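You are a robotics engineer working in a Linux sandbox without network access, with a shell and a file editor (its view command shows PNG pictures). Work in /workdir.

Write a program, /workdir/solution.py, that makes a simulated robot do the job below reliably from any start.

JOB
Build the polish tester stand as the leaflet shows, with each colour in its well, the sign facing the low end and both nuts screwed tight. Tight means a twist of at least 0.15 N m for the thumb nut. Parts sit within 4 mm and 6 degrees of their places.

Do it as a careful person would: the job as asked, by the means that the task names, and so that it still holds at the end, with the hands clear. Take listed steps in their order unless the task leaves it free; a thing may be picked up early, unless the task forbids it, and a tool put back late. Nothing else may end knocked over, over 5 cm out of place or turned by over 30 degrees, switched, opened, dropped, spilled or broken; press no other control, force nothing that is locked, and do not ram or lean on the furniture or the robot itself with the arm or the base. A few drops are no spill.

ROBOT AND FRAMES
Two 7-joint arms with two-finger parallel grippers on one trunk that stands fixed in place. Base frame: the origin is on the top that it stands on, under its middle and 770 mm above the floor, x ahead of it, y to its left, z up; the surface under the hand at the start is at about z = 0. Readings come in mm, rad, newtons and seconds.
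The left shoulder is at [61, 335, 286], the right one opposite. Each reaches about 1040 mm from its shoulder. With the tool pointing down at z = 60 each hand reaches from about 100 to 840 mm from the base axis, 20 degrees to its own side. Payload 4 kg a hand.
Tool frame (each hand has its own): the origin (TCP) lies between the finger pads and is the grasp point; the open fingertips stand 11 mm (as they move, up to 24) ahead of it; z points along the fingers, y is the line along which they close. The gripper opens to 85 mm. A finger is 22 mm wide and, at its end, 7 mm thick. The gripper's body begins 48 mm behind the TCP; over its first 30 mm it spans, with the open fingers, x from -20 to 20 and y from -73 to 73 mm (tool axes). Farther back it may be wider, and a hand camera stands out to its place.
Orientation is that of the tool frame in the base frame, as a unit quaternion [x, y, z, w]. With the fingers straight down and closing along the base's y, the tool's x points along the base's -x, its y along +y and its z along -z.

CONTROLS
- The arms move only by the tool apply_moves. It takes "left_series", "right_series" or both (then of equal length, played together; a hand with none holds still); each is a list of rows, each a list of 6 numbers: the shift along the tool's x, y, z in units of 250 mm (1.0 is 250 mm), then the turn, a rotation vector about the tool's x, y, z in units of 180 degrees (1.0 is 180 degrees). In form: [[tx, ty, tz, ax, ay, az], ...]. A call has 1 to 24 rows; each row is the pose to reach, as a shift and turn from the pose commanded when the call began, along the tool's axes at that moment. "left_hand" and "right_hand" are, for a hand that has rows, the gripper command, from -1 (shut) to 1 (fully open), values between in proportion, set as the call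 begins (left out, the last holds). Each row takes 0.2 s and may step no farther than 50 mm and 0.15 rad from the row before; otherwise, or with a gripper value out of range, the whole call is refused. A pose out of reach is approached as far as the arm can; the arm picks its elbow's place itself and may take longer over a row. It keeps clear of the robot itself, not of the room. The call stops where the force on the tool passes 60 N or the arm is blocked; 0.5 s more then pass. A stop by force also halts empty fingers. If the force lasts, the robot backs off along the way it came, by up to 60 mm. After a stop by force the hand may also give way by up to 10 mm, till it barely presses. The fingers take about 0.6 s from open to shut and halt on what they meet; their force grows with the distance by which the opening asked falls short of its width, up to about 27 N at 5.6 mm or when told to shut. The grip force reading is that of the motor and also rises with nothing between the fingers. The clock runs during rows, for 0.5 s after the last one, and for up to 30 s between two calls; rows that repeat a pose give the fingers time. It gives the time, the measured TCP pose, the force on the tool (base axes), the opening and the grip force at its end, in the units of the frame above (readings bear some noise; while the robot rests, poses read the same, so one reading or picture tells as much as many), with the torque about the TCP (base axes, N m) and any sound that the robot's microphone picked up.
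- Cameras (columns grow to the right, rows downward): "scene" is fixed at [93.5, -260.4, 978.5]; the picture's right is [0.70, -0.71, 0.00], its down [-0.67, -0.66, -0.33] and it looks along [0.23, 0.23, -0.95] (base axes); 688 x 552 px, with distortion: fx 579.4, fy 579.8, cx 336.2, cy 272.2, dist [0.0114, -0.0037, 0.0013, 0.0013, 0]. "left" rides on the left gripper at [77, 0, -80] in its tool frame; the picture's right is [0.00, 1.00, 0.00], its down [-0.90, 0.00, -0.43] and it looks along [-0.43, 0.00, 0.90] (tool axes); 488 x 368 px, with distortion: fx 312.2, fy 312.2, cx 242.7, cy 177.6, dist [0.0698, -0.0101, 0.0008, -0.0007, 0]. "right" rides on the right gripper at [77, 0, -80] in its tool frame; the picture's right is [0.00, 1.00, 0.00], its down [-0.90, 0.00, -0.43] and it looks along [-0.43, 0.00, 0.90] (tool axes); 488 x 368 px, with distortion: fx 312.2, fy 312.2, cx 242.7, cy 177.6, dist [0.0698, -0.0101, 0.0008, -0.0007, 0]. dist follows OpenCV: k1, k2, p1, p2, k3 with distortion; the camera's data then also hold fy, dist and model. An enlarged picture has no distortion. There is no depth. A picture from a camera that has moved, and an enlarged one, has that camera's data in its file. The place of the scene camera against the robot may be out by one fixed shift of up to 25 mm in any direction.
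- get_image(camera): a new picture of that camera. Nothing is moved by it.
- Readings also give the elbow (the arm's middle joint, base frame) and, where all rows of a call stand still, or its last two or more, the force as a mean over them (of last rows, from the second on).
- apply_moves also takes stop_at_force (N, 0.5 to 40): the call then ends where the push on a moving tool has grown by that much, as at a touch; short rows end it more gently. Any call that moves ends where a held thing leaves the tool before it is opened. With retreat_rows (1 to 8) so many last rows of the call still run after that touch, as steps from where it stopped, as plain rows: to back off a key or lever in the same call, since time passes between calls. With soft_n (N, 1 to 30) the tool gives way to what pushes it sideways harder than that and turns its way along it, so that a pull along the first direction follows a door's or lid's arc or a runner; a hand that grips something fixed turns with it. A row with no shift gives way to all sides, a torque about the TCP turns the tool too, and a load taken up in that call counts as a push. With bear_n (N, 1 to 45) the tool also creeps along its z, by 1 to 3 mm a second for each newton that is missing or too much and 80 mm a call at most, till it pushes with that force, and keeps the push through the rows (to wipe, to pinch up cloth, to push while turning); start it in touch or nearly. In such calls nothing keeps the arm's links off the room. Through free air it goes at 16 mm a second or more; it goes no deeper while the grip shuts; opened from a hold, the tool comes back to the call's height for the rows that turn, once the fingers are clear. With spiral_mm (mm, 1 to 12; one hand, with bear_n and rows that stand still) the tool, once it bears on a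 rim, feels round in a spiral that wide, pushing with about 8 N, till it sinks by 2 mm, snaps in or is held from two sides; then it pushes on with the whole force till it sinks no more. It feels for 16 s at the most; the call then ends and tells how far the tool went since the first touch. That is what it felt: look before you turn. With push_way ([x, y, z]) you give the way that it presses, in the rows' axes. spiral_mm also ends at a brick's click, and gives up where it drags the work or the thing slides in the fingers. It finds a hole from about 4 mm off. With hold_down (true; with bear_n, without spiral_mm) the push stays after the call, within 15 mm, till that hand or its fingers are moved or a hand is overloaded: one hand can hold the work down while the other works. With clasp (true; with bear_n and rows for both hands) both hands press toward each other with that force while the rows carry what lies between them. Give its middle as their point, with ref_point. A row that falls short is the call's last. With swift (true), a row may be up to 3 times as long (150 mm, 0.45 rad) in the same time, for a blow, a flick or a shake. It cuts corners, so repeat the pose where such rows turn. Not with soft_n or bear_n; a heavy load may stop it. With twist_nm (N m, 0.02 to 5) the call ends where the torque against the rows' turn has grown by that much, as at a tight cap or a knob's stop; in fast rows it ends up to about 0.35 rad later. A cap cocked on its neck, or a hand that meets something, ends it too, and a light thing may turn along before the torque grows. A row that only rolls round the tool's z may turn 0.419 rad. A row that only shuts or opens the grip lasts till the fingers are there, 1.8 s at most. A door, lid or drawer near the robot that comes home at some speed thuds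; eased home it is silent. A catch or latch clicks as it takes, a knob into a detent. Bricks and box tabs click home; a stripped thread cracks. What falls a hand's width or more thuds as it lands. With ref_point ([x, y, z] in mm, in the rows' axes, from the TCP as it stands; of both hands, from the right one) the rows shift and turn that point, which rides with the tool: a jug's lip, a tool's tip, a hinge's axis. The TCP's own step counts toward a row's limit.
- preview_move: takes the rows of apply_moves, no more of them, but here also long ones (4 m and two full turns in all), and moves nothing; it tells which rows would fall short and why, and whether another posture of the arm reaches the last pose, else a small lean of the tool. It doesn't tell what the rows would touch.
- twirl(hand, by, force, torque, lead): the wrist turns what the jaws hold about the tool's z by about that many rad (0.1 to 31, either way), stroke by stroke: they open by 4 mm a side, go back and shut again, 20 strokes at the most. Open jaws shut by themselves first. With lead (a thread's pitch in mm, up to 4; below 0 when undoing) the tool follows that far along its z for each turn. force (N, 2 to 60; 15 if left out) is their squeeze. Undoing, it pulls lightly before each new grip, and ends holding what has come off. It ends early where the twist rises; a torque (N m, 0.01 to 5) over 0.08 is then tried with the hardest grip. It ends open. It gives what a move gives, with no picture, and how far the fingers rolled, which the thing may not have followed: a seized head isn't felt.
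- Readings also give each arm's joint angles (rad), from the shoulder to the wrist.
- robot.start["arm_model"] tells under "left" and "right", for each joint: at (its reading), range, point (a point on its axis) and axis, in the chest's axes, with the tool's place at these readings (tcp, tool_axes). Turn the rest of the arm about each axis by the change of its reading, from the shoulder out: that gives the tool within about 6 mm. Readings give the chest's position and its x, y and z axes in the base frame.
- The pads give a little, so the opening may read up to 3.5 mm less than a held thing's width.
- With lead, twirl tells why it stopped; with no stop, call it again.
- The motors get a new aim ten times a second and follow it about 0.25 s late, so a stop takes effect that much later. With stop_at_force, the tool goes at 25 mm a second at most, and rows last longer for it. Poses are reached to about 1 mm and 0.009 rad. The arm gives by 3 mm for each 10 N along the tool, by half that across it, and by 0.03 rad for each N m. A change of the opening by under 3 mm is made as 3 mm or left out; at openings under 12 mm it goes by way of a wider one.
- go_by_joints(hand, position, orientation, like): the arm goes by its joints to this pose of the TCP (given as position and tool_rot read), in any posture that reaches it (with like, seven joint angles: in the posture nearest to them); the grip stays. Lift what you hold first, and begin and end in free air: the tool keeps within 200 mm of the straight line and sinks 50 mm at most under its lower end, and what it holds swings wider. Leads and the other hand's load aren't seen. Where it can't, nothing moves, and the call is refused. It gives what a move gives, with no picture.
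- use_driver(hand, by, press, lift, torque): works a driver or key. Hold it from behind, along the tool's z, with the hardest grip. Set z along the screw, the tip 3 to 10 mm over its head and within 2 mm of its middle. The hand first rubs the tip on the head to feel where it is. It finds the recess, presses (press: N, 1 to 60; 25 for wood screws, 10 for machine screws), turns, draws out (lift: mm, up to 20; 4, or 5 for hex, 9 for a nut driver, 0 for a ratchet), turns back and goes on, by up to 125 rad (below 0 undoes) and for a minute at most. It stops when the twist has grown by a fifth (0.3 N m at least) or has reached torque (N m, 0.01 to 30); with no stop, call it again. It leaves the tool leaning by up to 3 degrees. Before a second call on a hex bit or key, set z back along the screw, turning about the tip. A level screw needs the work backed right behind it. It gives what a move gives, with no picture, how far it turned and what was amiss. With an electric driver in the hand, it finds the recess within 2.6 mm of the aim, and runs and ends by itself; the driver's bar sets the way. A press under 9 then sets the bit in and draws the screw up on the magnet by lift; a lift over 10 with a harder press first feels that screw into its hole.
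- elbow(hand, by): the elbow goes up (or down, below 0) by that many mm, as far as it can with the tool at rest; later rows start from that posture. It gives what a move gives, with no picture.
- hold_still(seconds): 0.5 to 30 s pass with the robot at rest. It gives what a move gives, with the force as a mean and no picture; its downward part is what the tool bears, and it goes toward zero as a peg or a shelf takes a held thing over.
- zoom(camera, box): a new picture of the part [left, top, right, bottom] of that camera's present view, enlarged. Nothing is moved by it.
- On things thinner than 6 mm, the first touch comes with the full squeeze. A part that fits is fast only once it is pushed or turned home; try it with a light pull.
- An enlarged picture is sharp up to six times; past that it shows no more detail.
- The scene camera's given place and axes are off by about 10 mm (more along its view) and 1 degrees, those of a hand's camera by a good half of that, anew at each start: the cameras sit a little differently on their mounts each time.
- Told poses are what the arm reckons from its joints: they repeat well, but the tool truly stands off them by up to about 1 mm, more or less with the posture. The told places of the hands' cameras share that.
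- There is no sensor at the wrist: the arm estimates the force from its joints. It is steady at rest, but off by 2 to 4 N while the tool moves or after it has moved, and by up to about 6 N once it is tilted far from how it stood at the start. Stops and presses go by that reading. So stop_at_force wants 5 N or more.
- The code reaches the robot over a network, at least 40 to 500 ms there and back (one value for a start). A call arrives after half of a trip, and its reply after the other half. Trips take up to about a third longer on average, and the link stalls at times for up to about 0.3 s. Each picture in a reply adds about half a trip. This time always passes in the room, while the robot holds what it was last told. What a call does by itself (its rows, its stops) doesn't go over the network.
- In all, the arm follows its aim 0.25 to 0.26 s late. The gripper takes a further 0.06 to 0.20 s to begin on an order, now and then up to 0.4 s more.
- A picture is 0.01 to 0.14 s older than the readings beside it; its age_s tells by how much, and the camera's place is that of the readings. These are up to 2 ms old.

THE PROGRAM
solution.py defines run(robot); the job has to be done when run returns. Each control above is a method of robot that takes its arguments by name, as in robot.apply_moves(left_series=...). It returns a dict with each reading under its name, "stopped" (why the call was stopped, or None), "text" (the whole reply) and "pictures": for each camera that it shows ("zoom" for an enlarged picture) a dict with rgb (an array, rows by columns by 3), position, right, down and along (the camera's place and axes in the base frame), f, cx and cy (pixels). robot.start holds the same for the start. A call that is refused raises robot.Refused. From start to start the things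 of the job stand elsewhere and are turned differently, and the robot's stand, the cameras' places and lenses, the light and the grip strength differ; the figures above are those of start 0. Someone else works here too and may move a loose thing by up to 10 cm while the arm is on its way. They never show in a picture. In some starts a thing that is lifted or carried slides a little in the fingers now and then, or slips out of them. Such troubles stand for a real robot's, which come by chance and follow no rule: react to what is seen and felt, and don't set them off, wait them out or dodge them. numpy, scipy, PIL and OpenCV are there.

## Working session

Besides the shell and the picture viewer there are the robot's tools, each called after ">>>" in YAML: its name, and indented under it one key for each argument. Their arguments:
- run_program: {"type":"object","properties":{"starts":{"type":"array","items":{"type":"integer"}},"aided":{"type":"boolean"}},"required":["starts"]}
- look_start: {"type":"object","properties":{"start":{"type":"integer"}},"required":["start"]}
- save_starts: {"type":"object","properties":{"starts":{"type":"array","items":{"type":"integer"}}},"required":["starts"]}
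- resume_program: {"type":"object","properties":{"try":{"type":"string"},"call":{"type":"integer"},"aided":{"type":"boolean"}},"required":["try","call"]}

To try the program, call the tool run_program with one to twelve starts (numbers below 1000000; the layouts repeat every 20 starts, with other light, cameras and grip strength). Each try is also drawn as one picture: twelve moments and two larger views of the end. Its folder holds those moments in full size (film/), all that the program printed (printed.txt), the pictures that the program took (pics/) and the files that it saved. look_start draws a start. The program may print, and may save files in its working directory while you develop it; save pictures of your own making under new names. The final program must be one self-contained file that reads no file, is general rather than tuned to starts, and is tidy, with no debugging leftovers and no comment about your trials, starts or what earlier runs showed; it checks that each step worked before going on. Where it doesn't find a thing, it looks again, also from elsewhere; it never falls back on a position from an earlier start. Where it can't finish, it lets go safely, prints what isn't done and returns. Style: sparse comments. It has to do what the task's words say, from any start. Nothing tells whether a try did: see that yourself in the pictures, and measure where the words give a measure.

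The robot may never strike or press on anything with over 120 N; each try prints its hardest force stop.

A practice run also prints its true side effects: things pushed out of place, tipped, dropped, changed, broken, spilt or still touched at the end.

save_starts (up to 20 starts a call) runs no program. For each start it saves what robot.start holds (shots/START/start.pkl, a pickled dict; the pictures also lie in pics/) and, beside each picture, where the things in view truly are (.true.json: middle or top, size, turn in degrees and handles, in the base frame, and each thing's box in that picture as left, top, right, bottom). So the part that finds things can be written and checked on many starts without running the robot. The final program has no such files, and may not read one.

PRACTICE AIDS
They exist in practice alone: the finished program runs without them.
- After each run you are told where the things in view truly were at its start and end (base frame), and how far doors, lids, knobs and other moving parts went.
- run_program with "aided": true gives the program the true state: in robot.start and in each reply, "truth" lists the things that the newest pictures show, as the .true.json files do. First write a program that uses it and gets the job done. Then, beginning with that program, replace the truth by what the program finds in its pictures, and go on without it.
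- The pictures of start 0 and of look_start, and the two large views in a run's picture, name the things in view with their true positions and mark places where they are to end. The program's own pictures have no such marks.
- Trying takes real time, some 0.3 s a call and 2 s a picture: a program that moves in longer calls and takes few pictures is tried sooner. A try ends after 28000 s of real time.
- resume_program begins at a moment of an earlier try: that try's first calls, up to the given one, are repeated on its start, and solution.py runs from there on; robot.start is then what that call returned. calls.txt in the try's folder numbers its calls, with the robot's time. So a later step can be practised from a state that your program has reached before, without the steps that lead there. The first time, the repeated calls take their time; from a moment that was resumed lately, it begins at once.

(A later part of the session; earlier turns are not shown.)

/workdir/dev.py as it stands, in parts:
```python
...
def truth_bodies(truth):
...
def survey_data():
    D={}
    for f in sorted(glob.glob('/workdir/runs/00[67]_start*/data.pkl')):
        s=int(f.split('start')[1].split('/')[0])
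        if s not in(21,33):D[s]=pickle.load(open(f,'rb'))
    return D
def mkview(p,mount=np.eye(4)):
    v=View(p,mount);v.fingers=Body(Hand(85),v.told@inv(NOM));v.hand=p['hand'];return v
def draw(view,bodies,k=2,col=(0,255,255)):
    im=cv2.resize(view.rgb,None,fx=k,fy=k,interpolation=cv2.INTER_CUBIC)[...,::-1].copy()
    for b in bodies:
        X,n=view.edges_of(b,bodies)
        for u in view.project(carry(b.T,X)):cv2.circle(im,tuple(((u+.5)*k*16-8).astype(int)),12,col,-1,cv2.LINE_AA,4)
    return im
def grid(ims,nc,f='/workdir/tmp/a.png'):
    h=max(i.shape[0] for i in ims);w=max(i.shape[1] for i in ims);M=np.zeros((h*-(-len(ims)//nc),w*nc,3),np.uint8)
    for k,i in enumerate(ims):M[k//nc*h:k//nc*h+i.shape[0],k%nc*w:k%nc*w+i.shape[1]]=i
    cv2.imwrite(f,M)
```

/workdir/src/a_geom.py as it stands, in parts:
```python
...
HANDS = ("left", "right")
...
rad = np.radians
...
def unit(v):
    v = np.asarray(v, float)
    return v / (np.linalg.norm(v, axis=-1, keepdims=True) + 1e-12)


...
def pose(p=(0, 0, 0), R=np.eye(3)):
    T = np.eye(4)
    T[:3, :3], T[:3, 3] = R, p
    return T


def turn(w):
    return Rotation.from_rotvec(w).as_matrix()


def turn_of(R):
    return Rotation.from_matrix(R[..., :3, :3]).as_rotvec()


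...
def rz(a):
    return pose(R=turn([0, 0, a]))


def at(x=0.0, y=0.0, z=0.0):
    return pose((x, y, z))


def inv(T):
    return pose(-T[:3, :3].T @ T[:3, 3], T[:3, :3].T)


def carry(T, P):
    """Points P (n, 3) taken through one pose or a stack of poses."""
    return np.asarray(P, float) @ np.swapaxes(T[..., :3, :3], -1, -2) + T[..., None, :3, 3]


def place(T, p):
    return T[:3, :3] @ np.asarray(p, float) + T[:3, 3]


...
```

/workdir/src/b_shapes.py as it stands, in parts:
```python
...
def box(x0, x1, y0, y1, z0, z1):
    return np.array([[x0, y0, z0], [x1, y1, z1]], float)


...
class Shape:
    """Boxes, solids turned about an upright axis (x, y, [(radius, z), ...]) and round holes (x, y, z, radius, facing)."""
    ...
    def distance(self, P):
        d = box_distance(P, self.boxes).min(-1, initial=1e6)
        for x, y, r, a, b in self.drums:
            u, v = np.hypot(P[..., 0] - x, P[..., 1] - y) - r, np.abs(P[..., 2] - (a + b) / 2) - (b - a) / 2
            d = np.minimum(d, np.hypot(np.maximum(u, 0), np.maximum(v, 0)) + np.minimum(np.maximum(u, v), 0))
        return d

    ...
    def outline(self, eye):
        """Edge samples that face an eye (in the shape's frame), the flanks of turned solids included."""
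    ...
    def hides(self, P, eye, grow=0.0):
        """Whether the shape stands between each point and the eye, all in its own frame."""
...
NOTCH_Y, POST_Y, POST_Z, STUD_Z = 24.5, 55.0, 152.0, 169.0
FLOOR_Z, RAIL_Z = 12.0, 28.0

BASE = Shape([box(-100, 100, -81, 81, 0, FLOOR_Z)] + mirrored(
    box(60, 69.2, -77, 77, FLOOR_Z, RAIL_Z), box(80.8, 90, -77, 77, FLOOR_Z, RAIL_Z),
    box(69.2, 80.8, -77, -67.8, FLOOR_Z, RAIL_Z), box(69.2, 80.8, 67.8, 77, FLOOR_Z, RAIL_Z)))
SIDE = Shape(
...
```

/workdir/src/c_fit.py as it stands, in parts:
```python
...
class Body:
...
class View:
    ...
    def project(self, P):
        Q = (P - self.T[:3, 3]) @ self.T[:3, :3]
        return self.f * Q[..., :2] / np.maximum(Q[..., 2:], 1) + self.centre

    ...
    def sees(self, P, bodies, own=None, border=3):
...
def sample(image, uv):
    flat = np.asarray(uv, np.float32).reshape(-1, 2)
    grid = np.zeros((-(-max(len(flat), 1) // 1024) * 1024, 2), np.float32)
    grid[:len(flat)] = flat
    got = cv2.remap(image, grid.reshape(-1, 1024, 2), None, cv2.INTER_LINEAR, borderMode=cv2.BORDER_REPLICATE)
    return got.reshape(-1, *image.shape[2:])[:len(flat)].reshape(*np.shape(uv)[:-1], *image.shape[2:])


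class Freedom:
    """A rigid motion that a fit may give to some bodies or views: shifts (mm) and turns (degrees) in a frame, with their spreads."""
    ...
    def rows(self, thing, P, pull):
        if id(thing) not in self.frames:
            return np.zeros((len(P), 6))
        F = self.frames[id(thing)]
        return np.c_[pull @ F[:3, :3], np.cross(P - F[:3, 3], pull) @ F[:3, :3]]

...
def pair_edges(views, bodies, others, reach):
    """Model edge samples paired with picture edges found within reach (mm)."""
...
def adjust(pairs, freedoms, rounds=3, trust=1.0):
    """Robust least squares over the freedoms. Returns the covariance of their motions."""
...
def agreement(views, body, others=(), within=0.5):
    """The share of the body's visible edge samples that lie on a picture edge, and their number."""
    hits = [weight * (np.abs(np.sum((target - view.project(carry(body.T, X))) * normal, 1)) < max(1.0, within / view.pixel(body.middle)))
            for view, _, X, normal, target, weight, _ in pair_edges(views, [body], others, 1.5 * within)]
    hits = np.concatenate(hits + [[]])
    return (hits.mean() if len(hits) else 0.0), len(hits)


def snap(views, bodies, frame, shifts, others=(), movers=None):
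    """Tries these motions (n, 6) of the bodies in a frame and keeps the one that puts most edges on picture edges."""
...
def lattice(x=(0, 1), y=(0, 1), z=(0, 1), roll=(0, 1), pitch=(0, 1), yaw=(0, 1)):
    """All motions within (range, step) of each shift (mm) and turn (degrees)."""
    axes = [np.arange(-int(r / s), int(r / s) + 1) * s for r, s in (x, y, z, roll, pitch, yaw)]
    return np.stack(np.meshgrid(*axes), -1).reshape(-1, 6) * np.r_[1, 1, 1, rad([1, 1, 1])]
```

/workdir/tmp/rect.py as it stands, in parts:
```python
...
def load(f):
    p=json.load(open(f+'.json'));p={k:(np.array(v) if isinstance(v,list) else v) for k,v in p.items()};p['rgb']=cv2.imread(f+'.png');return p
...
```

View /workdir/tmp/a.png

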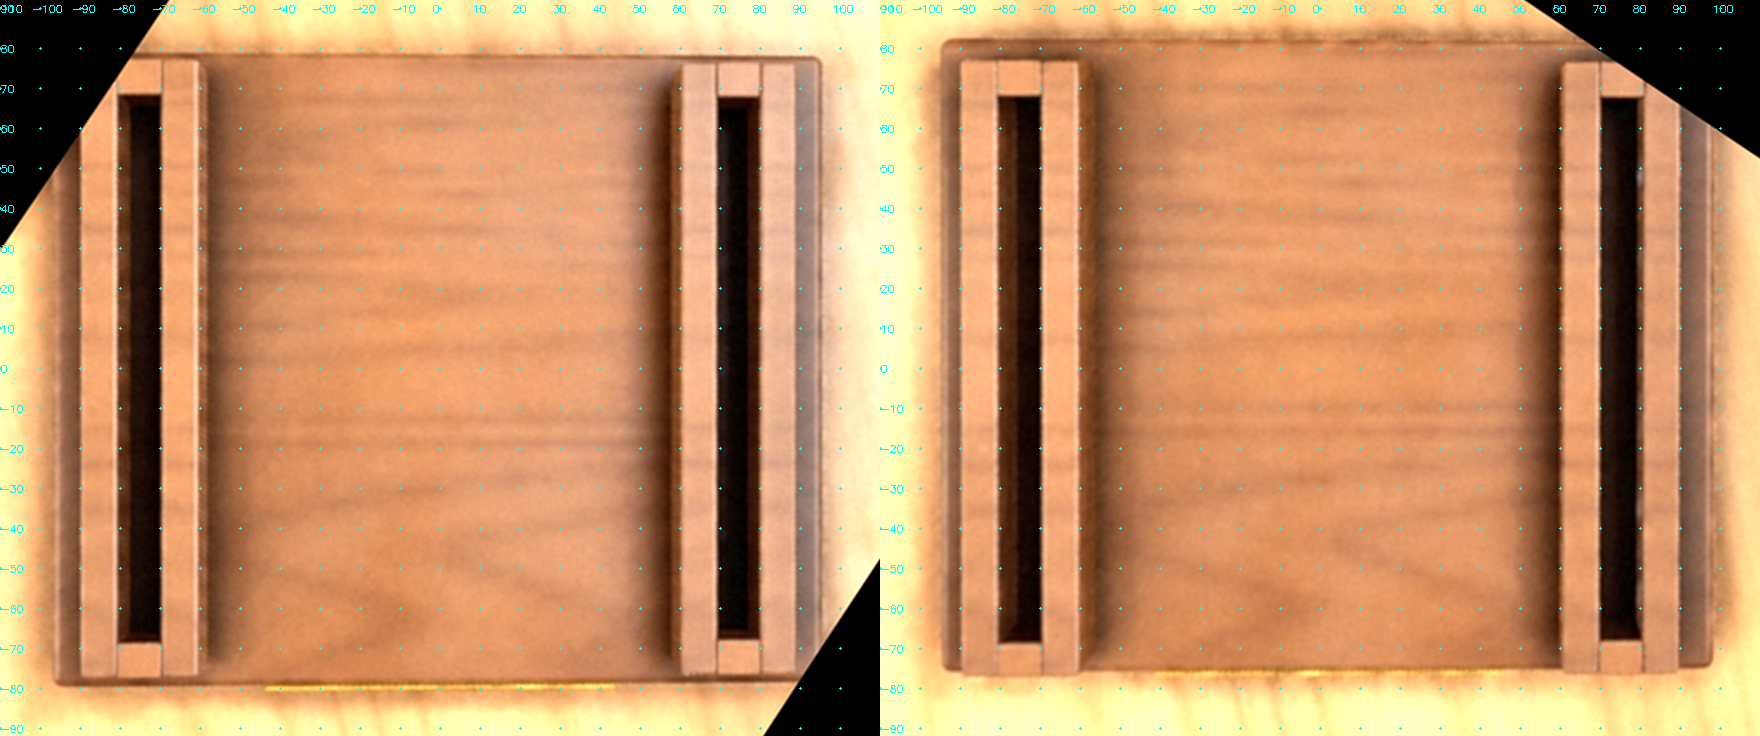

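```bash
cd /workdir; cat >> dev.py <<'E'
def face_residuals(items,sym=(0,),reach=1.2,free=(10,2)):
    """items: (views, body). joint LS for face offsets with each body's pose free."""
    keys={};rows=[]
    for n,(views,body) in enumerate(items):
        for view in views:
            E=body.shape.outline(place(inv(body.T),view.T[:3,3]))
            for _,_,X,normal,target,weight,scale in pair_edges([view],[body],getattr(body,'others',[]),reach):
                idx=np.abs(X[:,None]-E[None,:,0]).sum(-1).argmin(1);P=carry(body.T,X);Q=(P-view.T[:3,3])@view.T[:3,:3]
                miss=np.sum((target-view.project(P))*normal,1)
                pull=(view.f/Q[:,2:]*np.c_[normal,-np.sum(normal*Q[:,:2],1)/Q[:,2]])@view.T[:3,:3].T@body.T[:3,:3]
                for i,e in enumerate(E[idx]):
                    ks=[]
                    if np.abs(e[1]).max()>.9999 and np.abs(e[2]).max()>.9999 and np.abs(e[3]).max()>.9999 and (e[2]!=e[3]).any():
                        for u in e[2:]:
                            a=np.abs(u).argmax();sg=np.sign(X[i,a]) if a in sym else 1
                            ks.append((('xyz'[a],round(X[i,a]*sg,2)),pull[i,a]*sg))
                    else:
                        cs=[c[:2] for c,_ in body.shape.turned]+[h[:2] for h in body.shape.holes]
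                        if not cs:continue
                        c=min(cs,key=lambda c:np.hypot(*(X[i,:2]-c)));d=np.r_[X[i,:2]-c,0];r=np.linalg.norm(d);flank=(e[2]==e[3]).all()
                        tag=(round(r,1),round(X[i,2],1)) if not flank else ('flank',round(r))
                        ks.append((('r',)+tag,pull[i]@d/r))
                        if not flank:ks.append((('h',)+tag,pull[i,2]))
                        if abs(c[0])>1:ks.append((('cx',abs(c[0])),pull[i,0]*np.sign(c[0])))
                        if abs(c[1])>1:ks.append((('cy',c[1]),pull[i,1]))
                    rows.append((n,np.r_[pull[i],np.cross(X[i],pull[i])],[(keys.setdefault(k,len(keys)),v) for k,v in ks],miss[i],weight[i]))
    N=len(items);J=np.zeros((len(rows),6*N+len(keys)))
    for i,(n,j,ks,m,w) in enumerate(rows):
        J[i,6*n:6*n+6]=j
        for k,v in ks:J[i,6*N+k]+=v
    m=np.array([r[3] for r in rows]);w0=np.array([r[4] for r in rows])
    pr=np.r_[np.tile(np.r_[np.broadcast_to(free[0],3),rad(np.broadcast_to(free[1],3))],N),[1.]*len(keys)]**-2.
    return keys,J,m,w0,pr,N
def solve_faces(items,fixed=(),**k):
    keys,J,m,w0,pr,N=face_residuals(items,**k)
    for f in fixed:
        if f in keys:pr[6*N+keys[f]]=1e6
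    x=np.zeros(J.shape[1])
    for it in range(8):
        w=w0/(1+((m-J@x)/(2 if it<2 else .6))**2);H=J.T*w@J+np.diag(pr);x=np.linalg.solve(H,J.T@(w*m))
    s=np.sqrt(np.diag(np.linalg.inv(H)))
    print(' | '.join('%s %+.2f(%.2f) w%.2f'%(','.join(map(str,k)),x[6*N+i],s[6*N+i],w[J[:,6*N+i]!=0].mean()) for k,i in sorted(keys.items(),key=str)))
def rect(v,T,z,xr,yr,s=4,gain=1.):
    u=np.arange(*xr,1/s);w=np.arange(yr[1],yr[0],-1/s);uu,ww=np.meshgrid(u,w)
    P=carry(T,np.stack([uu,ww,0*uu+z],-1).reshape(-1,3));m=v.project(P).astype(np.float32).reshape(len(w),len(u),2)
    im=cv2.remap(v.rgb[...,::-1].copy(),m[...,0],m[...,1],cv2.INTER_CUBIC)
    im=np.clip(im*gain,0,255).astype(np.uint8)
    for a in np.arange(np.ceil(xr[0]/10)*10,xr[1],10):
        x=int(round((a-xr[0])*s));cv2.putText(im,'%d'%a,(x-8,12),0,.35,(255,255,0))
        for b in np.arange(np.ceil(yr[0]/10)*10,yr[1],10):
            y=int(round((yr[1]-b)*s));cv2.drawMarker(im,(x,y),(255,255,0),cv2.MARKER_CROSS,3);cv2.putText(im,'%d'%b,(0,y+4),0,.35,(255,255,0))
    return im
E
python - <<'E'
import re
s=open('/workdir/src/b_shapes.py').read()
s=s.replace("""box(-100, 100, -81, 81, 0, FLOOR_Z)""","box(-100, 100, -82, 82, 0, FLOOR_Z)").replace("""    box(60, 69.2, -77, 77, FLOOR_Z, RAIL_Z), box(80.8, 90, -77, 77, FLOOR_Z, RAIL_Z),
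    box(69.2, 80.8, -77, -67.8, FLOOR_Z, RAIL_Z), box(69.2, 80.8, 67.8, 77, FLOOR_Z, RAIL_Z)))""","""    box(60.5, 69.6, -76.5, 76.5, FLOOR_Z, RAIL_Z), box(80.4, 89.5, -76.5, 76.5, FLOOR_Z, RAIL_Z),
    box(69.6, 80.4, -76.5, -67.5, FLOOR_Z, RAIL_Z), box(69.6, 80.4, 67.5, 76.5, FLOOR_Z, RAIL_Z)))""")
open('/workdir/src/b_shapes.py','w').write(s)
E
cat > tmp/t2.py <<'E'
exec(open('dev.py').read())
D=survey_data();items=[]
for s in list(D)[4:]:
  P,tr=D[s];B=[b for b in truth_bodies(tr) if b.shape is BASE][0]
  for p in P[4:10]:
    v=mkview(p);b=Body(BASE,B.T.copy())
    snap([v],[b],b.T,lattice((16,1),(16,1),(8,4),yaw=(1.5,.75)))
    fit([v],[b],[Freedom([b],b.T,10,2)]);a=agreement([v],b)[0];print('%.2f'%a,end=' ')
    if a>.5:items.append(([v],b))
print()
solve_faces(items,fixed=[('x',100.),('z',28.)],sym=(0,))
E
python tmp/t2.py
```

```text
0.80 0.81 0.84 0.78 0.78 0.80 0.81 0.84 0.84 0.81 0.82 0.58 0.81 0.75 0.79 0.76 0.71 0.69 0.82 0.81 0.82 0.75 0.72 0.77 0.81 0.86 0.85 0.75 0.79 0.72 0.85 0.83 0.81 0.87 0.85 0.84 0.78 0.72 0.71 0.80 0.44 0.73 0.42 0.46 0.41 0.47 0.48 0.45 0.77 0.74 0.72 0.82 0.76 0.83 0.83 0.84 0.82 0.84 0.78 0.83 
x,100.0 -0.00(0.00) w0.42 | x,60.5 +0.08(0.03) w0.72 | x,69.6 +0.20(0.03) w0.84 | x,80.4 +0.20(0.04) w0.84 | x,89.5 +0.17(0.04) w0.71 | y,-67.5 -0.56(0.39) w0.59 | y,-76.5 -0.30(0.39) w0.45 | y,-82.0 -0.21(0.39) w0.62 | y,67.5 +0.69(0.39) w0.55 | y,76.5 +0.54(0.39) w0.38 | y,82.0 -0.08(0.39) w0.49 | z,12.0 +1.80(0.14) w0.49 | z,28.0 -0.00(0.00) w0.76
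```

```bash
cd /workdir; cat > tmp/t2.py <<'E'
exec(open('dev.py').read())
D=survey_data();ims=[]
for s in (37,0,5):
  P,tr=D[s];B=[b for b in truth_bodies(tr) if b.shape is BASE][0]
  for p in P[4:10:3]:
    v=mkview(p);b=Body(BASE,B.T.copy())
    snap([v],[b],b.T,lattice((16,1),(16,1),(8,4),yaw=(1.5,.75)))
    fit([v],[b],[Freedom([b],b.T,10,2)]);a=agreement([v],b)[0];print('%.2f'%a,(inv(B.T)@b.T)[:3,3],np.degrees(turn_of(inv(B.T)@b.T)))
    ims.append(draw(v,[b],1.3))
grid(ims,3)
E
python tmp/t2.py
```

```text
0.42 [ 4.23 -0.51 -2.45] [-0.58  0.98 -0.12]
0.47 [3.89 7.68 3.29] [ 0.15 -0.12 -0.69]
0.84 [ 1.15 -5.56 -5.02] [ 0.41 -1.91  0.04]
0.84 [ -3.08   5.36 -12.59] [ 0.53 -2.11 -0.24]
0.76 [  6.23  -3.35 -12.89] [-0.59  0.78 -0.65]
0.38 [ 0.53 -2.96  6.17] [ 0.76 -0.06  0.13]
```

View /workdir/tmp/a.png

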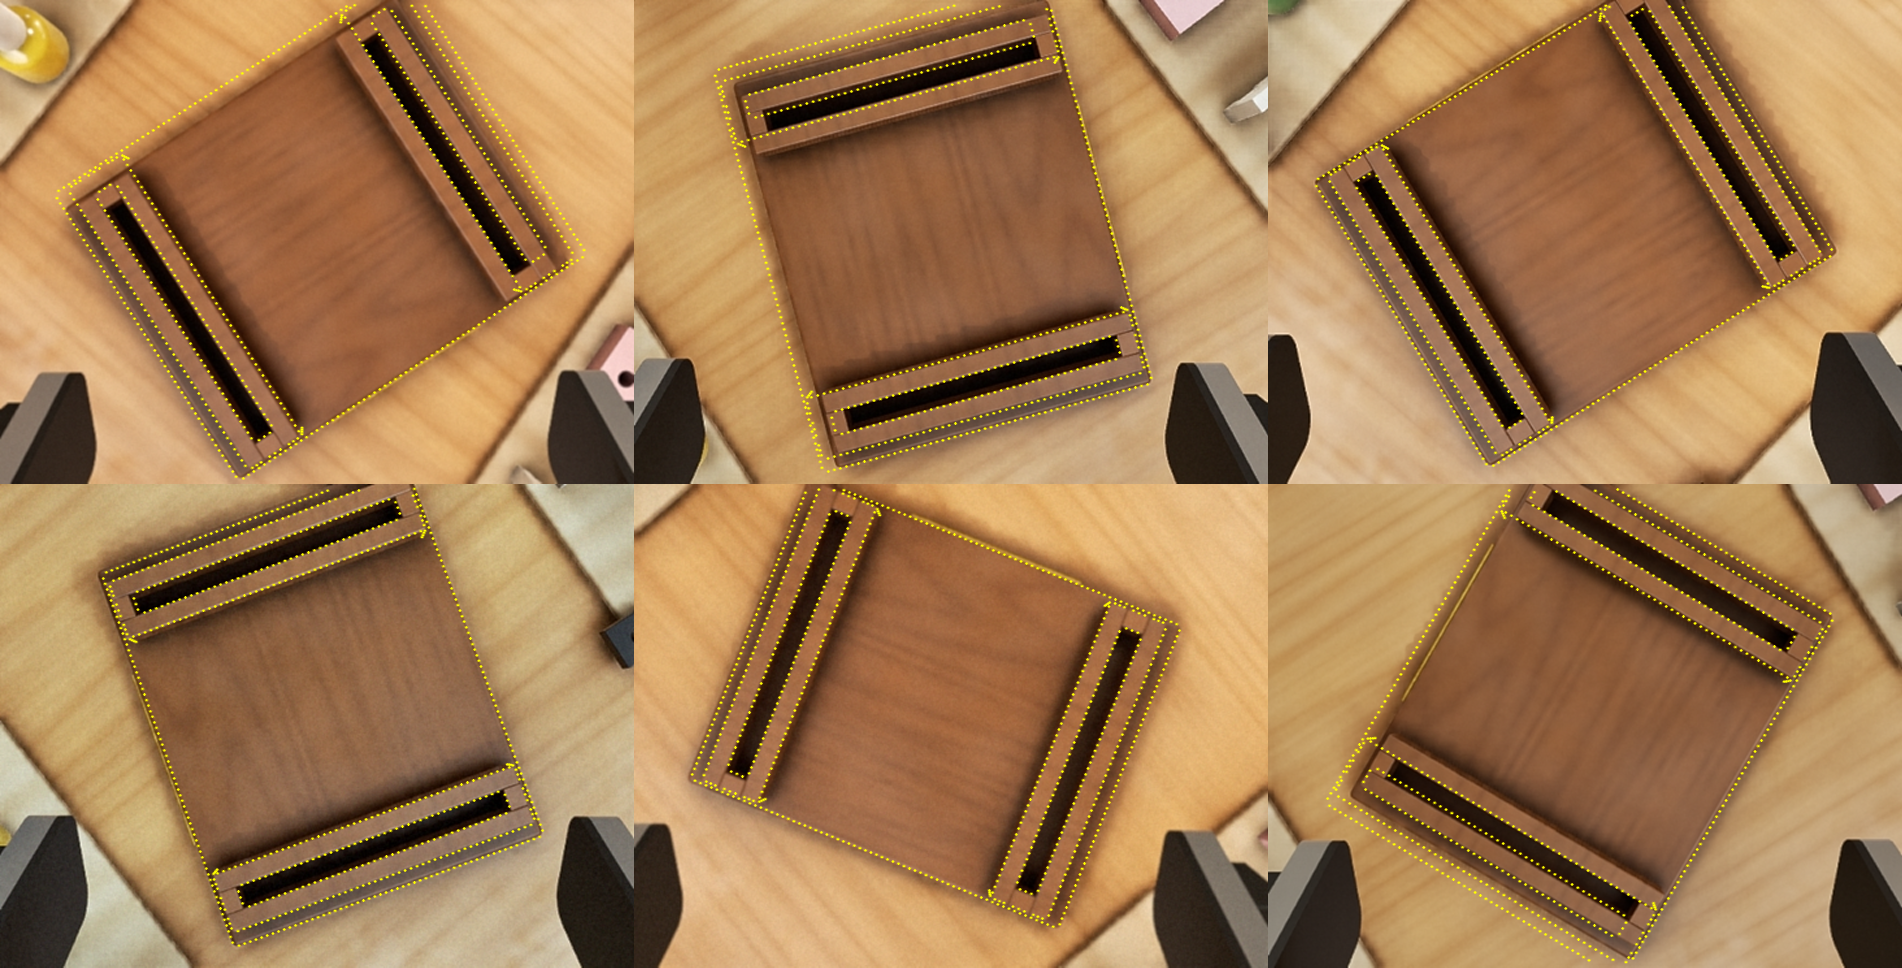

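```bash
cd /workdir; python - <<'E'
s=open('/workdir/src/b_shapes.py').read()
s=s.replace("FLOOR_Z, RAIL_Z = 12.0, 28.0","FLOOR_Z, RAIL_Z = 14.0, 28.0").replace("""    box(60.5, 69.6, -76.5, 76.5, FLOOR_Z, RAIL_Z), box(80.4, 89.5, -76.5, 76.5, FLOOR_Z, RAIL_Z),
    box(69.6, 80.4, -76.5, -67.5, FLOOR_Z, RAIL_Z), box(69.6, 80.4, 67.5, 76.5, FLOOR_Z, RAIL_Z)))""","""    box(60.5, 69.6, -76.7, 76.7, FLOOR_Z, RAIL_Z), box(80.4, 89.5, -76.7, 76.7, FLOOR_Z, RAIL_Z),
    box(69.6, 80.4, -76.7, -67.8, FLOOR_Z, RAIL_Z), box(69.6, 80.4, 67.8, 76.7, FLOOR_Z, RAIL_Z)))""")
open('/workdir/src/b_shapes.py','w').write(s)
E
cat > tmp/t2.py <<'E'
exec(open('dev.py').read())
D=survey_data();items=[];mounts={}
for s in D:
  P,tr=D[s];B=[b for b in truth_bodies(tr) if b.shape is BASE][0];T0=B.T.copy();pairs=[];V=[];zs=[]
  for k,p in enumerate(P[:10]):
    if k==1:continue
    v=mkview(p);b=Body(BASE,T0.copy())
    F=pose(b.T[:3,3],v.T[:3,:3]);F[:3,2]=unit(b.middle-v.T[:3,3]);F[:3,0]=unit(np.cross(F[:3,1],F[:3,2]));F[:3,1]=np.cross(F[:3,2],F[:3,0])
    snap([v],[b],F,lattice((20,1.3),(20,1.3),(32,4),yaw=(1,1)))
    fit([v],[b],[Freedom([b],b.T,10,2)]);a=agreement([v],b)
    if a[0]>.55 and a[1]>300:
        if k>3:items.append(([v],b))
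        pairs+=[(v,B,*q[2:]) for q in pair_edges([v],[b],[],.5)];V.append(v);zs.append('%s%d:%.1f'%(v.hand[0],k,(b.middle-B.middle)@F[:3,2]))
  H={h:Freedom([v for v in V if v.hand==h],[v.told for v in V if v.hand==h],(7,7,14),.7) for h in HANDS}
  J=[Freedom([v],v.told,.4,.08) for v in V];FB=Freedom([B],B.T,(20,20,.3),(.05,.05,5))
  for tr_ in(100,10,1):C=adjust(pairs,[*H.values(),FB,*J],trust=tr_)
  mounts[s]={h:pose(H[h].moved[:3],turn(H[h].moved[3:])) for h in HANDS}
  print(s,*[np.r_[H[h].moved[:3],np.degrees(H[h].moved[3:])].round(1) for h in HANDS],'base',FB.moved[:3].round(1),'jit',np.abs([j.moved[:3] for j in J]).max().round(2),np.degrees(np.abs([j.moved[3:] for j in J]).max()).round(2),'%.2f'%agreement(V,B)[0],'\n    ',*zs)
pickle.dump(mounts,open('tmp/mounts.pkl','wb'))
solve_faces(items,fixed=[('x',100.),('z',28.)],sym=(0,))
E
time python tmp/t2.py
```

```text
0 [ 3.9  7.7 -6.5  0.5 -0.1  0.2] [ -1.1   6.3 -12.6   0.2  -0.2   0. ] base [-0.1  0.5  0. ] jit 1.39 0.09 0.86 
     l0:7.4 l4:5.0 l5:7.0 l6:7.5 r7:12.6 r8:13.0 r9:12.3
16 [-1.3  4.  -5.3  0.2  0.2  0.1] [-4.1 -0.6  4.5  0.1  0.5 -0.3] base [-0.   0.   0.1] jit 0.47 0.09 0.85 
     l0:5.0 l2:7.0 l4:4.8 l5:5.4 l6:4.9 r7:-4.6 r8:-4.0 r9:-4.9
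5 [  3.    1.5 -13.3  -0.4   0.3  -0.8] [ -1.6   0.6 -13.6  -0.3  -0.2   0.1] base [-1.1 -0.3 -0. ] jit 1.24 0.39 0.79 
     l0:14.0 l2:-13.4 l4:13.0 l5:14.2 l6:12.8 r7:13.5 r8:14.2 r9:13.2
6 [ 0.6 -1.8 -0.3 -0.  -0.2 -0.5] [ 4.3  1.8 -4.   0.1 -0.4  0.1] base [-0.4  0.1  0. ] jit 0.56 0.15 0.89 
     r3:2.1 l4:-0.0 l5:1.0 l6:0.1 r7:4.1 r8:4.3 r9:4.0
23 [-2.7  7.4  7.6 -0.1 -0.2  0.4] [ 4.4  6.8  2.   0.3 -0.1 -0.3] base [ 1.1 -0.7 -0.1] jit 1.1 0.41 0.80 
     l0:-3.7 r3:-1.1 l4:-7.9 l5:-7.3 l6:-7.8 r7:-2.1 r8:-2.6 r9:-1.5
24 [-0.4  5.  -4.   0.2  0.   0.2] [  1.6  -2.5 -12.8  -0.6  -0.2  -0.5] base [-0.2 -0.4 -0. ] jit 0.69 0.15 0.86 
     l0:6.7 r3:15.1 l4:3.9 l5:4.1 l6:3.9 r7:12.5 r8:12.0 r9:12.6
28 [ 1.7 -0.9 -1.  -0.1  0.3 -0.1] [ 4.5  1.6 -9.7 -0.1  0.1  0.7] base [ 0.8 -2.6  0.1] jit 1.01 0.24 0.76 
     l0:4.7 l2:-0.7 l4:0.3 l5:0.8 l6:1.3 r7:9.4 r8:11.1 r9:9.2
29 [-0.5 -0.1 -2.3 -0.   0.1  0. ] [ 1.8  2.9 -0.7  0.2 -0.   0.5] base [-0.8  0.1 -0.1] jit 0.72 0.29 0.80 
     l0:9.4 r3:3.6 l4:2.2 l5:2.4 l6:2.7 r7:0.4 r8:0.5 r9:0.5
30 [-3.5 -3.2 -5.9 -0.   0.4  0.1] [-5.   3.2  5.   0.   0.1  0.2] base [0.5 0.3 0. ] jit 0.67 0.2 0.83 
     l0:10.2 l2:8.0 l4:5.6 l5:5.7 l6:5.5 r7:-5.2 r8:-4.6 r9:-5.2
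32 [-1.   0.7 -6.5 -0.1 -0.1  0. ] [-1.8 -0.3 -3.9  0.2  0.2  0.3] base [ 0.8 -1.5  0. ] jit 0.8 0.11 0.88 
     l0:9.3 l2:9.9 l4:5.5 l5:5.7 l6:5.9 r7:3.9 r8:4.7 r9:3.2
35 [-6.9  1.6 -8.3 -0.1  0.4 -0.1] [ -0.6   4.1 -12.7  -0.3  -0.2   0.2] base [-0.5 -0.2 -0. ] jit 0.23 0.06 0.79 
     l4:8.4 l5:8.7 l6:8.2 r7:12.5 r8:12.7 r9:12.9
37 [ -1.4  -1.1 -22.8   0.5   0.    0.4] [  0.6  -1.2 -15.3   0.1   0.4  -0.4] base [0.  0.2 0.1] jit 0.97 0.18 0.80 
     l0:25.6 l2:22.2 l4:22.6 l5:23.2 l6:21.4 r7:14.9 r8:15.8 r9:15.1
38 [  2.7  -0.4 -10.8  -0.1   0.1  -0.2] [ 1.6  1.1 -4.4 -0.5  0.1 -0. ] base [ 0.9 -0.1 -0. ] jit 0.5 0.06 0.81 
     l4:10.8 l5:11.4 l6:10.4 r7:4.4 r8:4.6 r9:4.6
39 [ 2.2 -1.6  1.6 -0.2  0.4  0.9] [-4.5  3.7 -3.6  0.8 -0.1  0.8] base [ 0.3 -0.5 -0. ] jit 0.96 0.35 0.83 
     l0:-1.2 r3:4.7 l4:-1.8 l5:-1.0 l6:-2.2 r7:3.2 r8:3.9 r9:3.2
x,100.0 +0.00(0.00) w0.37 | x,60.5 -0.25(0.03) w0.37 | x,69.6 -0.21(0.04) w0.34 | x,80.4 -0.14(0.04) w0.44 | x,89.5 -0.18(0.05) w0.34 | y,-67.8 +0.17(0.39) w0.21 | y,-76.7 +0.03(0.39) w0.17 | y,-82.0 +0.01(0.38) w0.28 | y,67.8 -0.04(0.39) w0.23 | y,76.7 -0.01(0.39) w0.22 | y,82.0 -0.15(0.38) w0.30 | z,14.0 +0.44(0.17) w0.33 | z,28.0 +0.00(0.00) w0.36
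real	1m38.083s
user	1m20.713s
sys	0m21.504s
```

```bash
cd /workdir
cat > tmp/t2.py <<'E'
exec(open('dev.py').read())
names=set()
for s in range(20):
    L={}
    for f in glob.glob(f'shots/{s}/pics/*.true.json'):
        j=json.load(open(f));j=j if isinstance(j,list) else j.get('things',j)
        for t in j:L[t['name'],tuple(t['centre'])]=t
    names|={t['name'] for t in L.values()}
    g=lambda n:[t for t in L.values() if n in t['name']]
    out=[]
    for b in g('board'):
        T=at(*b['centre'][:2])@rz(rad(b['yaw']));out.append('%s %s %s y%d'%(b['name'][:5],np.array(b['centre'],int),np.array(b['size'],int),b['yaw']))
        for t in (g('brace') if 'parts' in b['name'] else g('side')):out.append(str(place(inv(T),t['centre'])[:2].round()))
    l=g('leaflet')[0];out.append('leaf %s y%d'%(np.array(l['centre'][:2],int),l['yaw']))
    print(s,*out)
print(names)
E
python tmp/t2.py; sed -n 1,60p exp/e2.py | cut -c1-220
```

```text
0 leaf [649 -63] y-90
def run(robot):
    b=Bot(robot);sc=robot.start['pictures']['scene']
    def grip(h,g): b.go(h,[b.cmd[h]]*2,grip=g);print('grip',b.r[h+'_finger_gap'],b.r[h+'_grasp_force'])
    def pick(h,p,a,op):
        p=np.array(p,float)
        jump(b,h,pose([p[0],p[1],280],down(a)))
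        b.go(h,[pose(p+[0,0,40],down(a))],grip=op)
        b.go(h,[pose(p,down(a))],step=15)
        grip(h,-1)
        b.go(h,pose([p[0],p[1],280],down(a)))
    def put(h,p,a,op):
        p=np.array(p,float)
        jump(b,h,pose([p[0],p[1],280],down(a)))
        b.go(h,[pose(p+[0,0,25],down(a))]);b.go(h,[pose(p-[0,0,2],down(a))],stop_at_force=8)
        grip(h,op);b.go(h,pose([p[0],p[1],280],down(a)))
    C=sc['position'];S=np.array([380,330,300.]);print(C,S)
    az=np.degrees(np.arctan2(S[1]-C[1],S[0]-C[0]))
    def show(h,dz,angs,half):
        for a in angs:
            jump(b,h,pose(S+[0,0,dz],down(az+a)));zoom_at(robot,'scene',sc,S,half)
    jump(b,'right',pose([400,-450,320],down(0)))
    pick('left',[341,315,34],-91,-.3);show('left',8,[90],110);put('left',[341,315,34],-91,-.3)
    pick('left',[412,313,52],-91,-.3);show('left',16,[90,0],110);put('left',[412,313,52],-91,-.3)
    pick('left',[271,317,26],-91,.5)
    jump(b,'left',pose(S+[0,0,10],down(az+90)@rv([.5,0,0])));zoom_at(robot,'scene',sc,S,110)
    jump(b,'left',pose(S+[0,0,10],down(az+90)@rv([-.5,0,0])));zoom_at(robot,'scene',sc,S,110)
    put('left',[271,317,26],-91,.5)
    jump(b,'left',pose(S+[0,0,-40],down(az+90)));zoom_at(robot,'scene',sc,S+[0,0,30],170)
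    jump(b,'left',pose(S+[0,0,-40],down(az)));zoom_at(robot,'scene',sc,S+[0,0,30],170)
    grip('left',-.4);zoom_at(robot,'scene',sc,S+[0,0,30],170)
    jump(b,'left',pose([400,480,300],down(0)))
    pick('right',[363+57,-276,140],2,-.3)
    robot.get_image(camera='right')
    jump(b,'right',pose([400,50,300],down(az+90)));zoom_at(robot,'scene',sc,[400,50,250],170)
    put('right',[363+57,-276,140],2,-.3)Traceback (most recent call last):
  File "/workdir/tmp/t2.py", line 14, in <module>
    l=g('leaflet')[0];out.append('leaf %s y%d'%(np.array(l['centre'][:2],int),l['yaw']))
      ~~~~~~~~~~~~^^^
IndexError: list index out of range
```

```bash
cd /workdir; cat > tmp/t2.py <<'E'
exec(open('dev.py').read())
names=set()
for s,(P,tr) in survey_data().items():
    L={(t['name'],tuple(t['centre'])):t for l in tr if l for t in l}
    names|={t['name'] for t in L.values()}
    g=lambda n:[t for t in L.values() if n in t['name']]
    out=[]
    for b in g('board'):
        T=at(*b['centre'][:2])@rz(rad(b['yaw']));out.append('%s %s %s y%d'%(b['name'][:5],np.array(b['centre'],int),np.array(b['size'],int),b['yaw']))
        for t in (g('brace') if 'parts' in b['name'] else g('side')):out.append(str(place(inv(T),t['centre'])[:2].round()))
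    for l in g('leaflet')[:1]:out.append('leaf %s y%d'%(np.array(l['centre'][:2],int),l['yaw']))
    print(s,*out)
print(names)
D=survey_data()
grid([D[s][0][k]['rgb'][...,::-1] for s in (5,16,6) for k in range(4)],4)
E
python tmp/t2.py
```

```text
0 polis [ 315 -240   10] [240 260  20] y-90 [40. 40.] [95. 40.] stand [289 264  10] [200 280  20] y-93 [ 0. 34.] leaf [649 -63] y-90
16 polis [ 365 -190   10] [240 260  20] y-90 [40. 40.] [95. 40.] stand [359 348  10] [200 280  20] y-85 [-0. 34.] leaf [681  -1] y-105
5 polis [ 365 -190   10] [240 260  20] y-90 [40. 40.] [95. 40.] stand [337 337  10] [200 280  20] y-90 [ 0. 34.] leaf [635  48] y-92
6 polis [ 265 -390   10] [240 260  20] y-90 [40. 40.] [95. 40.] stand [254 114  10] [200 280  20] y-90 [ 0. 34.]
23 polis [ 372 -387   10] [240 260  20] y-88 [40. 41.] [95. 40.] stand [367  91  10] [200 280  20] y-89 [ 1. 34.]
24 stand [359 128  10] [200 280  20] y-85 [-0. 34.] polis [ 374 -392   10] [240 260  20] y-86 [40. 40.] [95. 40.] leaf [642 -97] y-91
28 polis [ 315 -240   10] [240 260  20] y-90 [40. 40.] [95. 40.] [95. 42.] stand [314 300  10] [200 280  20] y-90 [ 0. 34.] leaf [615  70] y-82
29 stand [260 168  10] [200 280  20] y-97 [-0. 34.] polis [ 265 -390   10] [240 260  20] y-90 [40. 40.] [95. 40.] leaf [ 581 -144] y-94
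30 stand [292 285  10] [200 280  20] y-91 [-1. 34.]
32 stand [361 316  10] [200 280  20] y-90 [ 0. 34.]
35 polis [ 265 -390   10] [240 260  20] y-90 [40. 40.] [95. 40.] stand [257 129  10] [200 280  20] y-109 [-0. 34.] leaf [ 567 -220] y-94
37 stand [293 268  10] [200 280  20] y-86 [-1. 34.] leaf [596 -27] y-89
38 polis [ 365 -390   10] [240 260  20] y-90 [40. 40.] [95. 40.] [27. 40.] stand [368  79  10] [200 280  20] y-88 [ 0. 34.]
39 polis [ 254 -382   10] [240 260  20] y-88 [40. 40.] [95. 40.] [53. 31.] stand [255 113  10] [200 280  20] y-93 [ 0. 34.] leaf [ 556 -165] y-90
{'notched brace', 'white drawer unit top drawer', 'yellow polish tester', 'stepped side', 'orange polish tester', 'polish board', 'thumb nut', 'green polish tester', 'header sign', 'red polish tester', 'blue polish tester', 'stand parts board', 'well tray', 'leaflet', 'purple polish tester', 'tester stand base', 'hair roller'}
```

View /workdir/tmp/a.png

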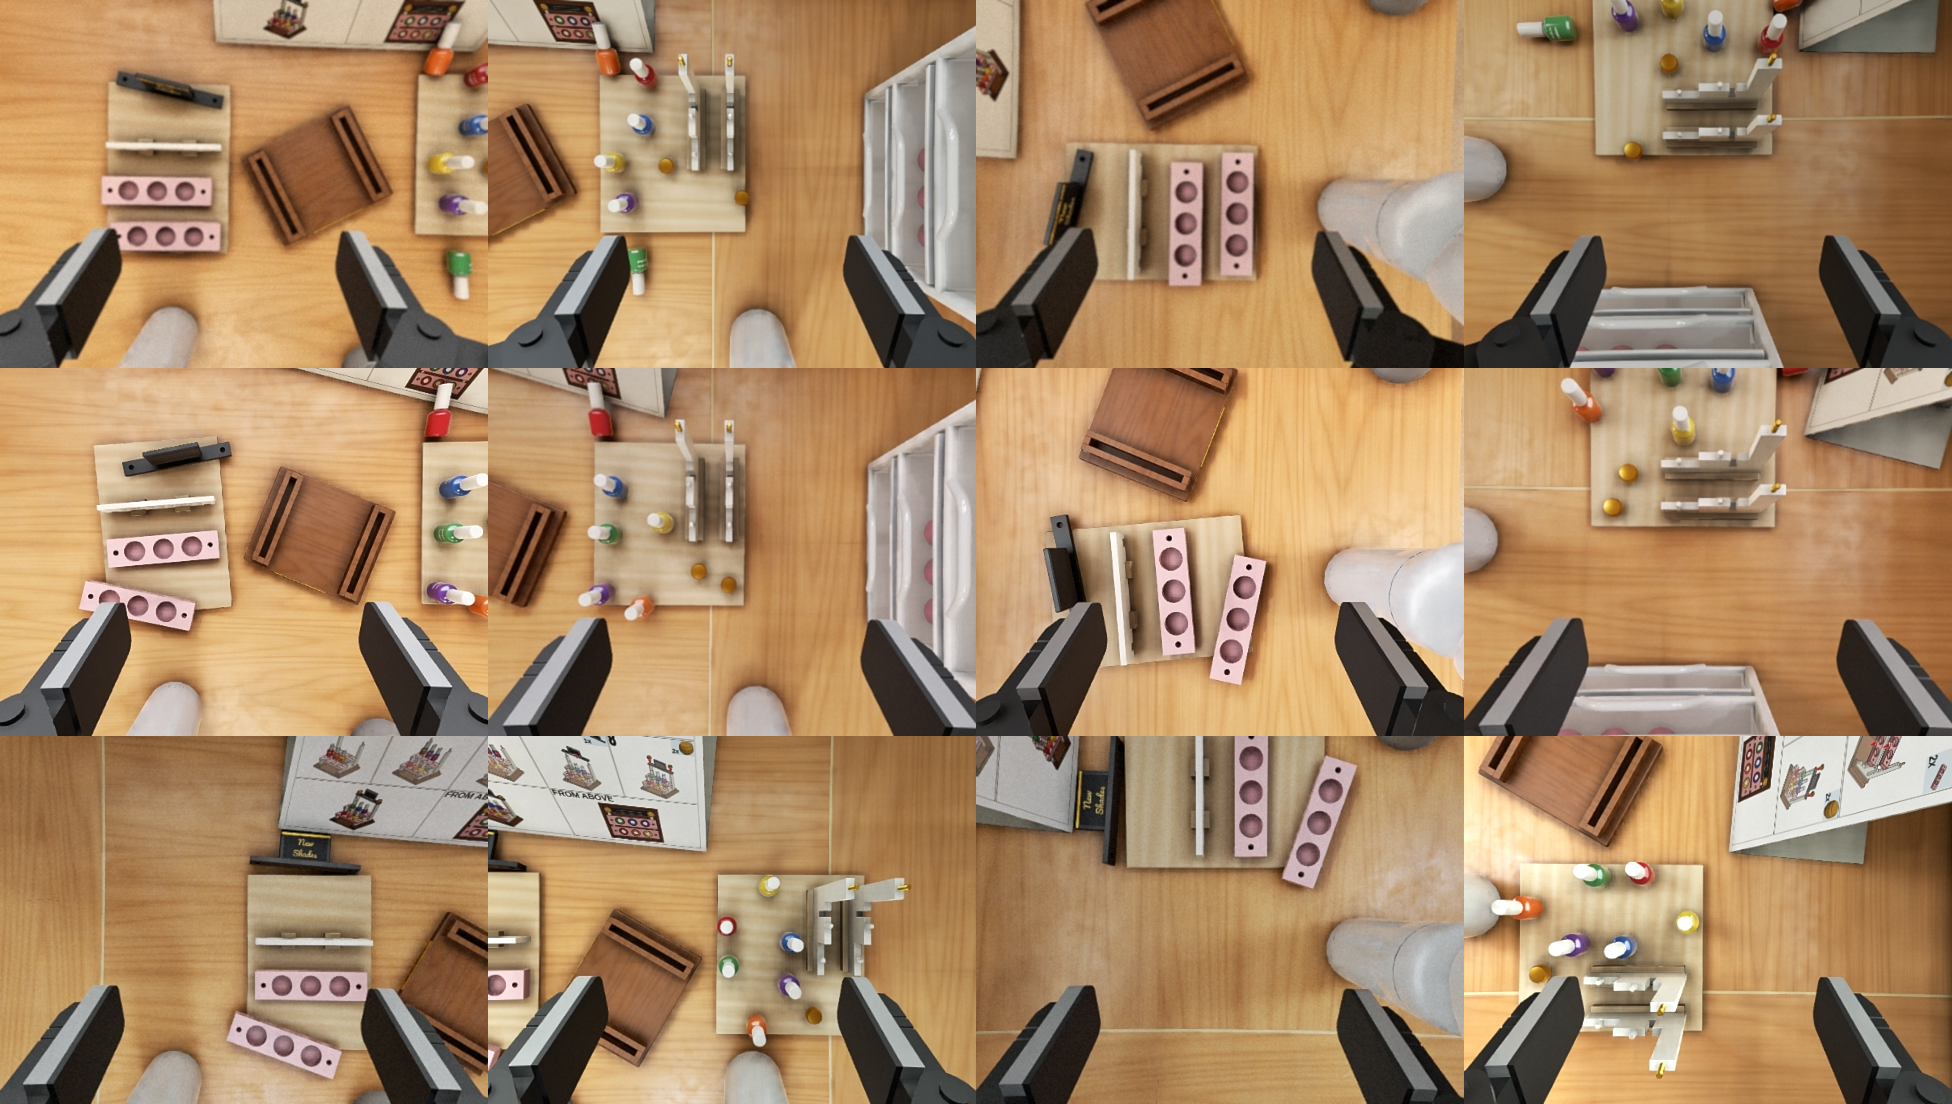

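```bash
cd /workdir; cat > tmp/col.py <<'E'
exec(open('dev.py').read())
D=survey_data();M=pickle.load(open('tmp/mounts.pkl','rb'));rng=np.random.default_rng(0)
LEAF=Shape([box(-210,210,-97,97,0,265)]);out={}
for s,(P,tr) in D.items():
    B=truth_bodies(tr[:4]);L={(t['name'],tuple(t['centre'])):t for l in tr if l for t in l};ext=[]
    for t in L.values():
        if 'board' in t['name']:
            a,b,_=np.array(t['size'])/2;e=Body(Shape([box(-a,a,-b,b,0,8)]),at(*t['centre'][:2])@rz(rad(t['yaw'])));e.name='board';ext.append(e)
        if t['name']=='leaflet':e=Body(LEAF,at(*t['centre'][:2])@rz(rad(t['yaw'])));e.name='leaflet';ext.append(e)
    arms=[Body(Shape([box(-70,70,-70,70,0,400)]),at(60,y)) for y in(-335,335)]
    for k,p in enumerate(P):
        if 3<k<10:continue
        v=mkview(p,M[s][p['hand']]);im=cv2.GaussianBlur(v.rgb.astype(np.float32),(0,0),.6);got={}
        W=np.c_[rng.uniform(100,520,3000),rng.uniform(-500,600,3000),np.zeros(3000)]
        far=np.min([b.shape.distance(carry(inv(b.T),W)) for b in B+ext+arms],0)>6;W=W[far];W=W[v.sees(W,B+ext+arms)]
        if len(W)<40:continue
        got['wood']=sample(im,v.project(W));wood=np.median(got['wood'],0)
        for b in B+ext:
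            if b.name=='leaflet':
                X=np.c_[rng.uniform(-200,200,300),rng.uniform(0,1,300)];X=carry(b.T,np.c_[X[:,0],-92+X[:,1]*80,X[:,1]*230]);got['leaflet']=sample(im,v.project(X[v.sees(X,B,border=3)]));continue
            S=b.shape;X=rng.uniform(S.lo,S.hi,(3000,3))
            if b.name=='board':X=X[:600];X[:,2]=8;X[:,:2]*=.95
            else:X=X[S.distance(X)<-3][:250]
            Pw=carry(b.T,X);oth=[o for o in B+arms if o is not b];seen=v.sees(Pw,oth);X,Pw=X[seen],Pw[seen];name=b.name.split()[0] if S is BOTTLE else b.name.split()[-1]
            if not len(X):continue
            if S is BOTTLE:
                cap=Shape([box(-11,11,-11,11,36,74)]).hides(X,place(inv(b.T),v.T[:3,3]))
                body=Shape(turned=[(0,0,[(0,0),(17,0),(17,42),(0,42)])]).hides(X,place(inv(b.T),v.T[:3,3]))
                got.setdefault('cap',[]);got['cap']=np.r_[np.reshape(got['cap'],(-1,3)),sample(im,v.project(Pw[~body]))];Pw=Pw[~cap]
            got[name]=np.r_[np.reshape(got.get(name,[]),(-1,3)),sample(im,v.project(Pw))]
        for n,c in got.items():
            if len(c):out.setdefault(n,[]).append(np.log(c[rng.permutation(len(c))[:250]]+10)-np.log(wood+10))
        if k<4:print(s,k,wood.round(),end=' ')
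out={n:np.concatenate(c) for n,c in out.items()};pickle.dump(out,open('tmp/col.pkl','wb'))
import matplotlib;matplotlib.use('Agg');import matplotlib.pyplot as plt
fig,ax=plt.subplots(1,3,figsize=(19,8));C=dict(wood='burlywood',board='khaki',leaflet='cyan',base='saddlebrown',side='gray',brace='silver',cap='lightblue',tray='hotpink',sign='k',nut='olive',red='r',orange='darkorange',yellow='gold',green='g',blue='b',purple='purple')
for n,c in out.items():
    c=c[rng.permutation(len(c))[:1200]];l=c.mean(1);a=c[:,0]-c[:,1];b=c[:,1]-c[:,2]
    for x,(u,w) in zip(ax,((a,b),(a,l),(b,l))):x.scatter(u,w,s=2,c=C[n],label=n)
ax[0].legend(markerscale=5);plt.tight_layout();plt.savefig('tmp/a.png',dpi=100)
E
python tmp/col.py 2>&1 | tail -5
```

```text
0 0 [193. 150.  99.] 0 1 [169. 138.  93.] 0 2 [202. 158. 104.] 0 3 [167. 131.  86.] 16 0 [226. 181. 120.] 16 1 [195. 145.  93.] 16 2 [229. 184. 122.] 16 3 [197. 144.  90.] 5 0 [211. 158.  99.] 5 1 [189. 142.  89.] 5 2 [203. 153.  95.] 5 3 [165. 120.  74.] 6 0 [176. 135.  86.] 6 1 [191. 153. 100.] 6 2 [175. 138.  92.] 6 3 [211. 166. 109.] 23 0 [205. 162. 107.] 23 1 [208. 163. 109.] 23 2 [193. 154. 101.] 23 3 [201. 154. 100.] 24 0 [206. 160. 104.] 24 1 [173. 135.  85.] 24 2 [206. 161. 104.] 24 3 [184. 141.  87.] 28 0 [203. 161. 109.] 28 1 [167. 134.  88.] 28 2 [211. 167. 113.] 28 3 [158. 125.  81.] 29 0 [180. 127.  78.] 29 1 [190. 143.  94.] 29 2 [203. 144.  89.] 29 3 [202. 150.  97.] 30 0 [217. 159. 101.] 30 1 [193. 134.  82.] 30 2 [193. 140.  89.] 30 3 [211. 146.  91.] 32 0 [192. 149.  94.] 32 1 [176. 139.  95.] 32 2 [203. 155.  98.] 32 3 [163. 127.  87.] 35 0 [201. 167. 121.] 35 1 [209. 173. 129.] 35 2 [209. 173. 124.] 35 3 [204. 163. 120.] 37 0 [194. 143.  90.] 37 1 [165. 126.  83.] 37 2 [197. 145.  91.] 37 3 [176. 133.  87.] 38 0 [194.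 153. 102.] 38 1 [191. 152. 102.] 38 2 [198. 156. 105.] 38 3 [184. 144.  94.] 39 0 [175. 133.  89.] 39 1 [183. 145. 101.] 39 2 [174. 131.  89.] 39 3 [174. 135.  94.] Traceback (most recent call last):
  File "/workdir/tmp/col.py", line 35, in <module>
    import matplotlib;matplotlib.use('Agg');import matplotlib.pyplot as plt
    ^^^^^^^^^^^^^^^^^
ModuleNotFoundError: No module named 'matplotlib'
```

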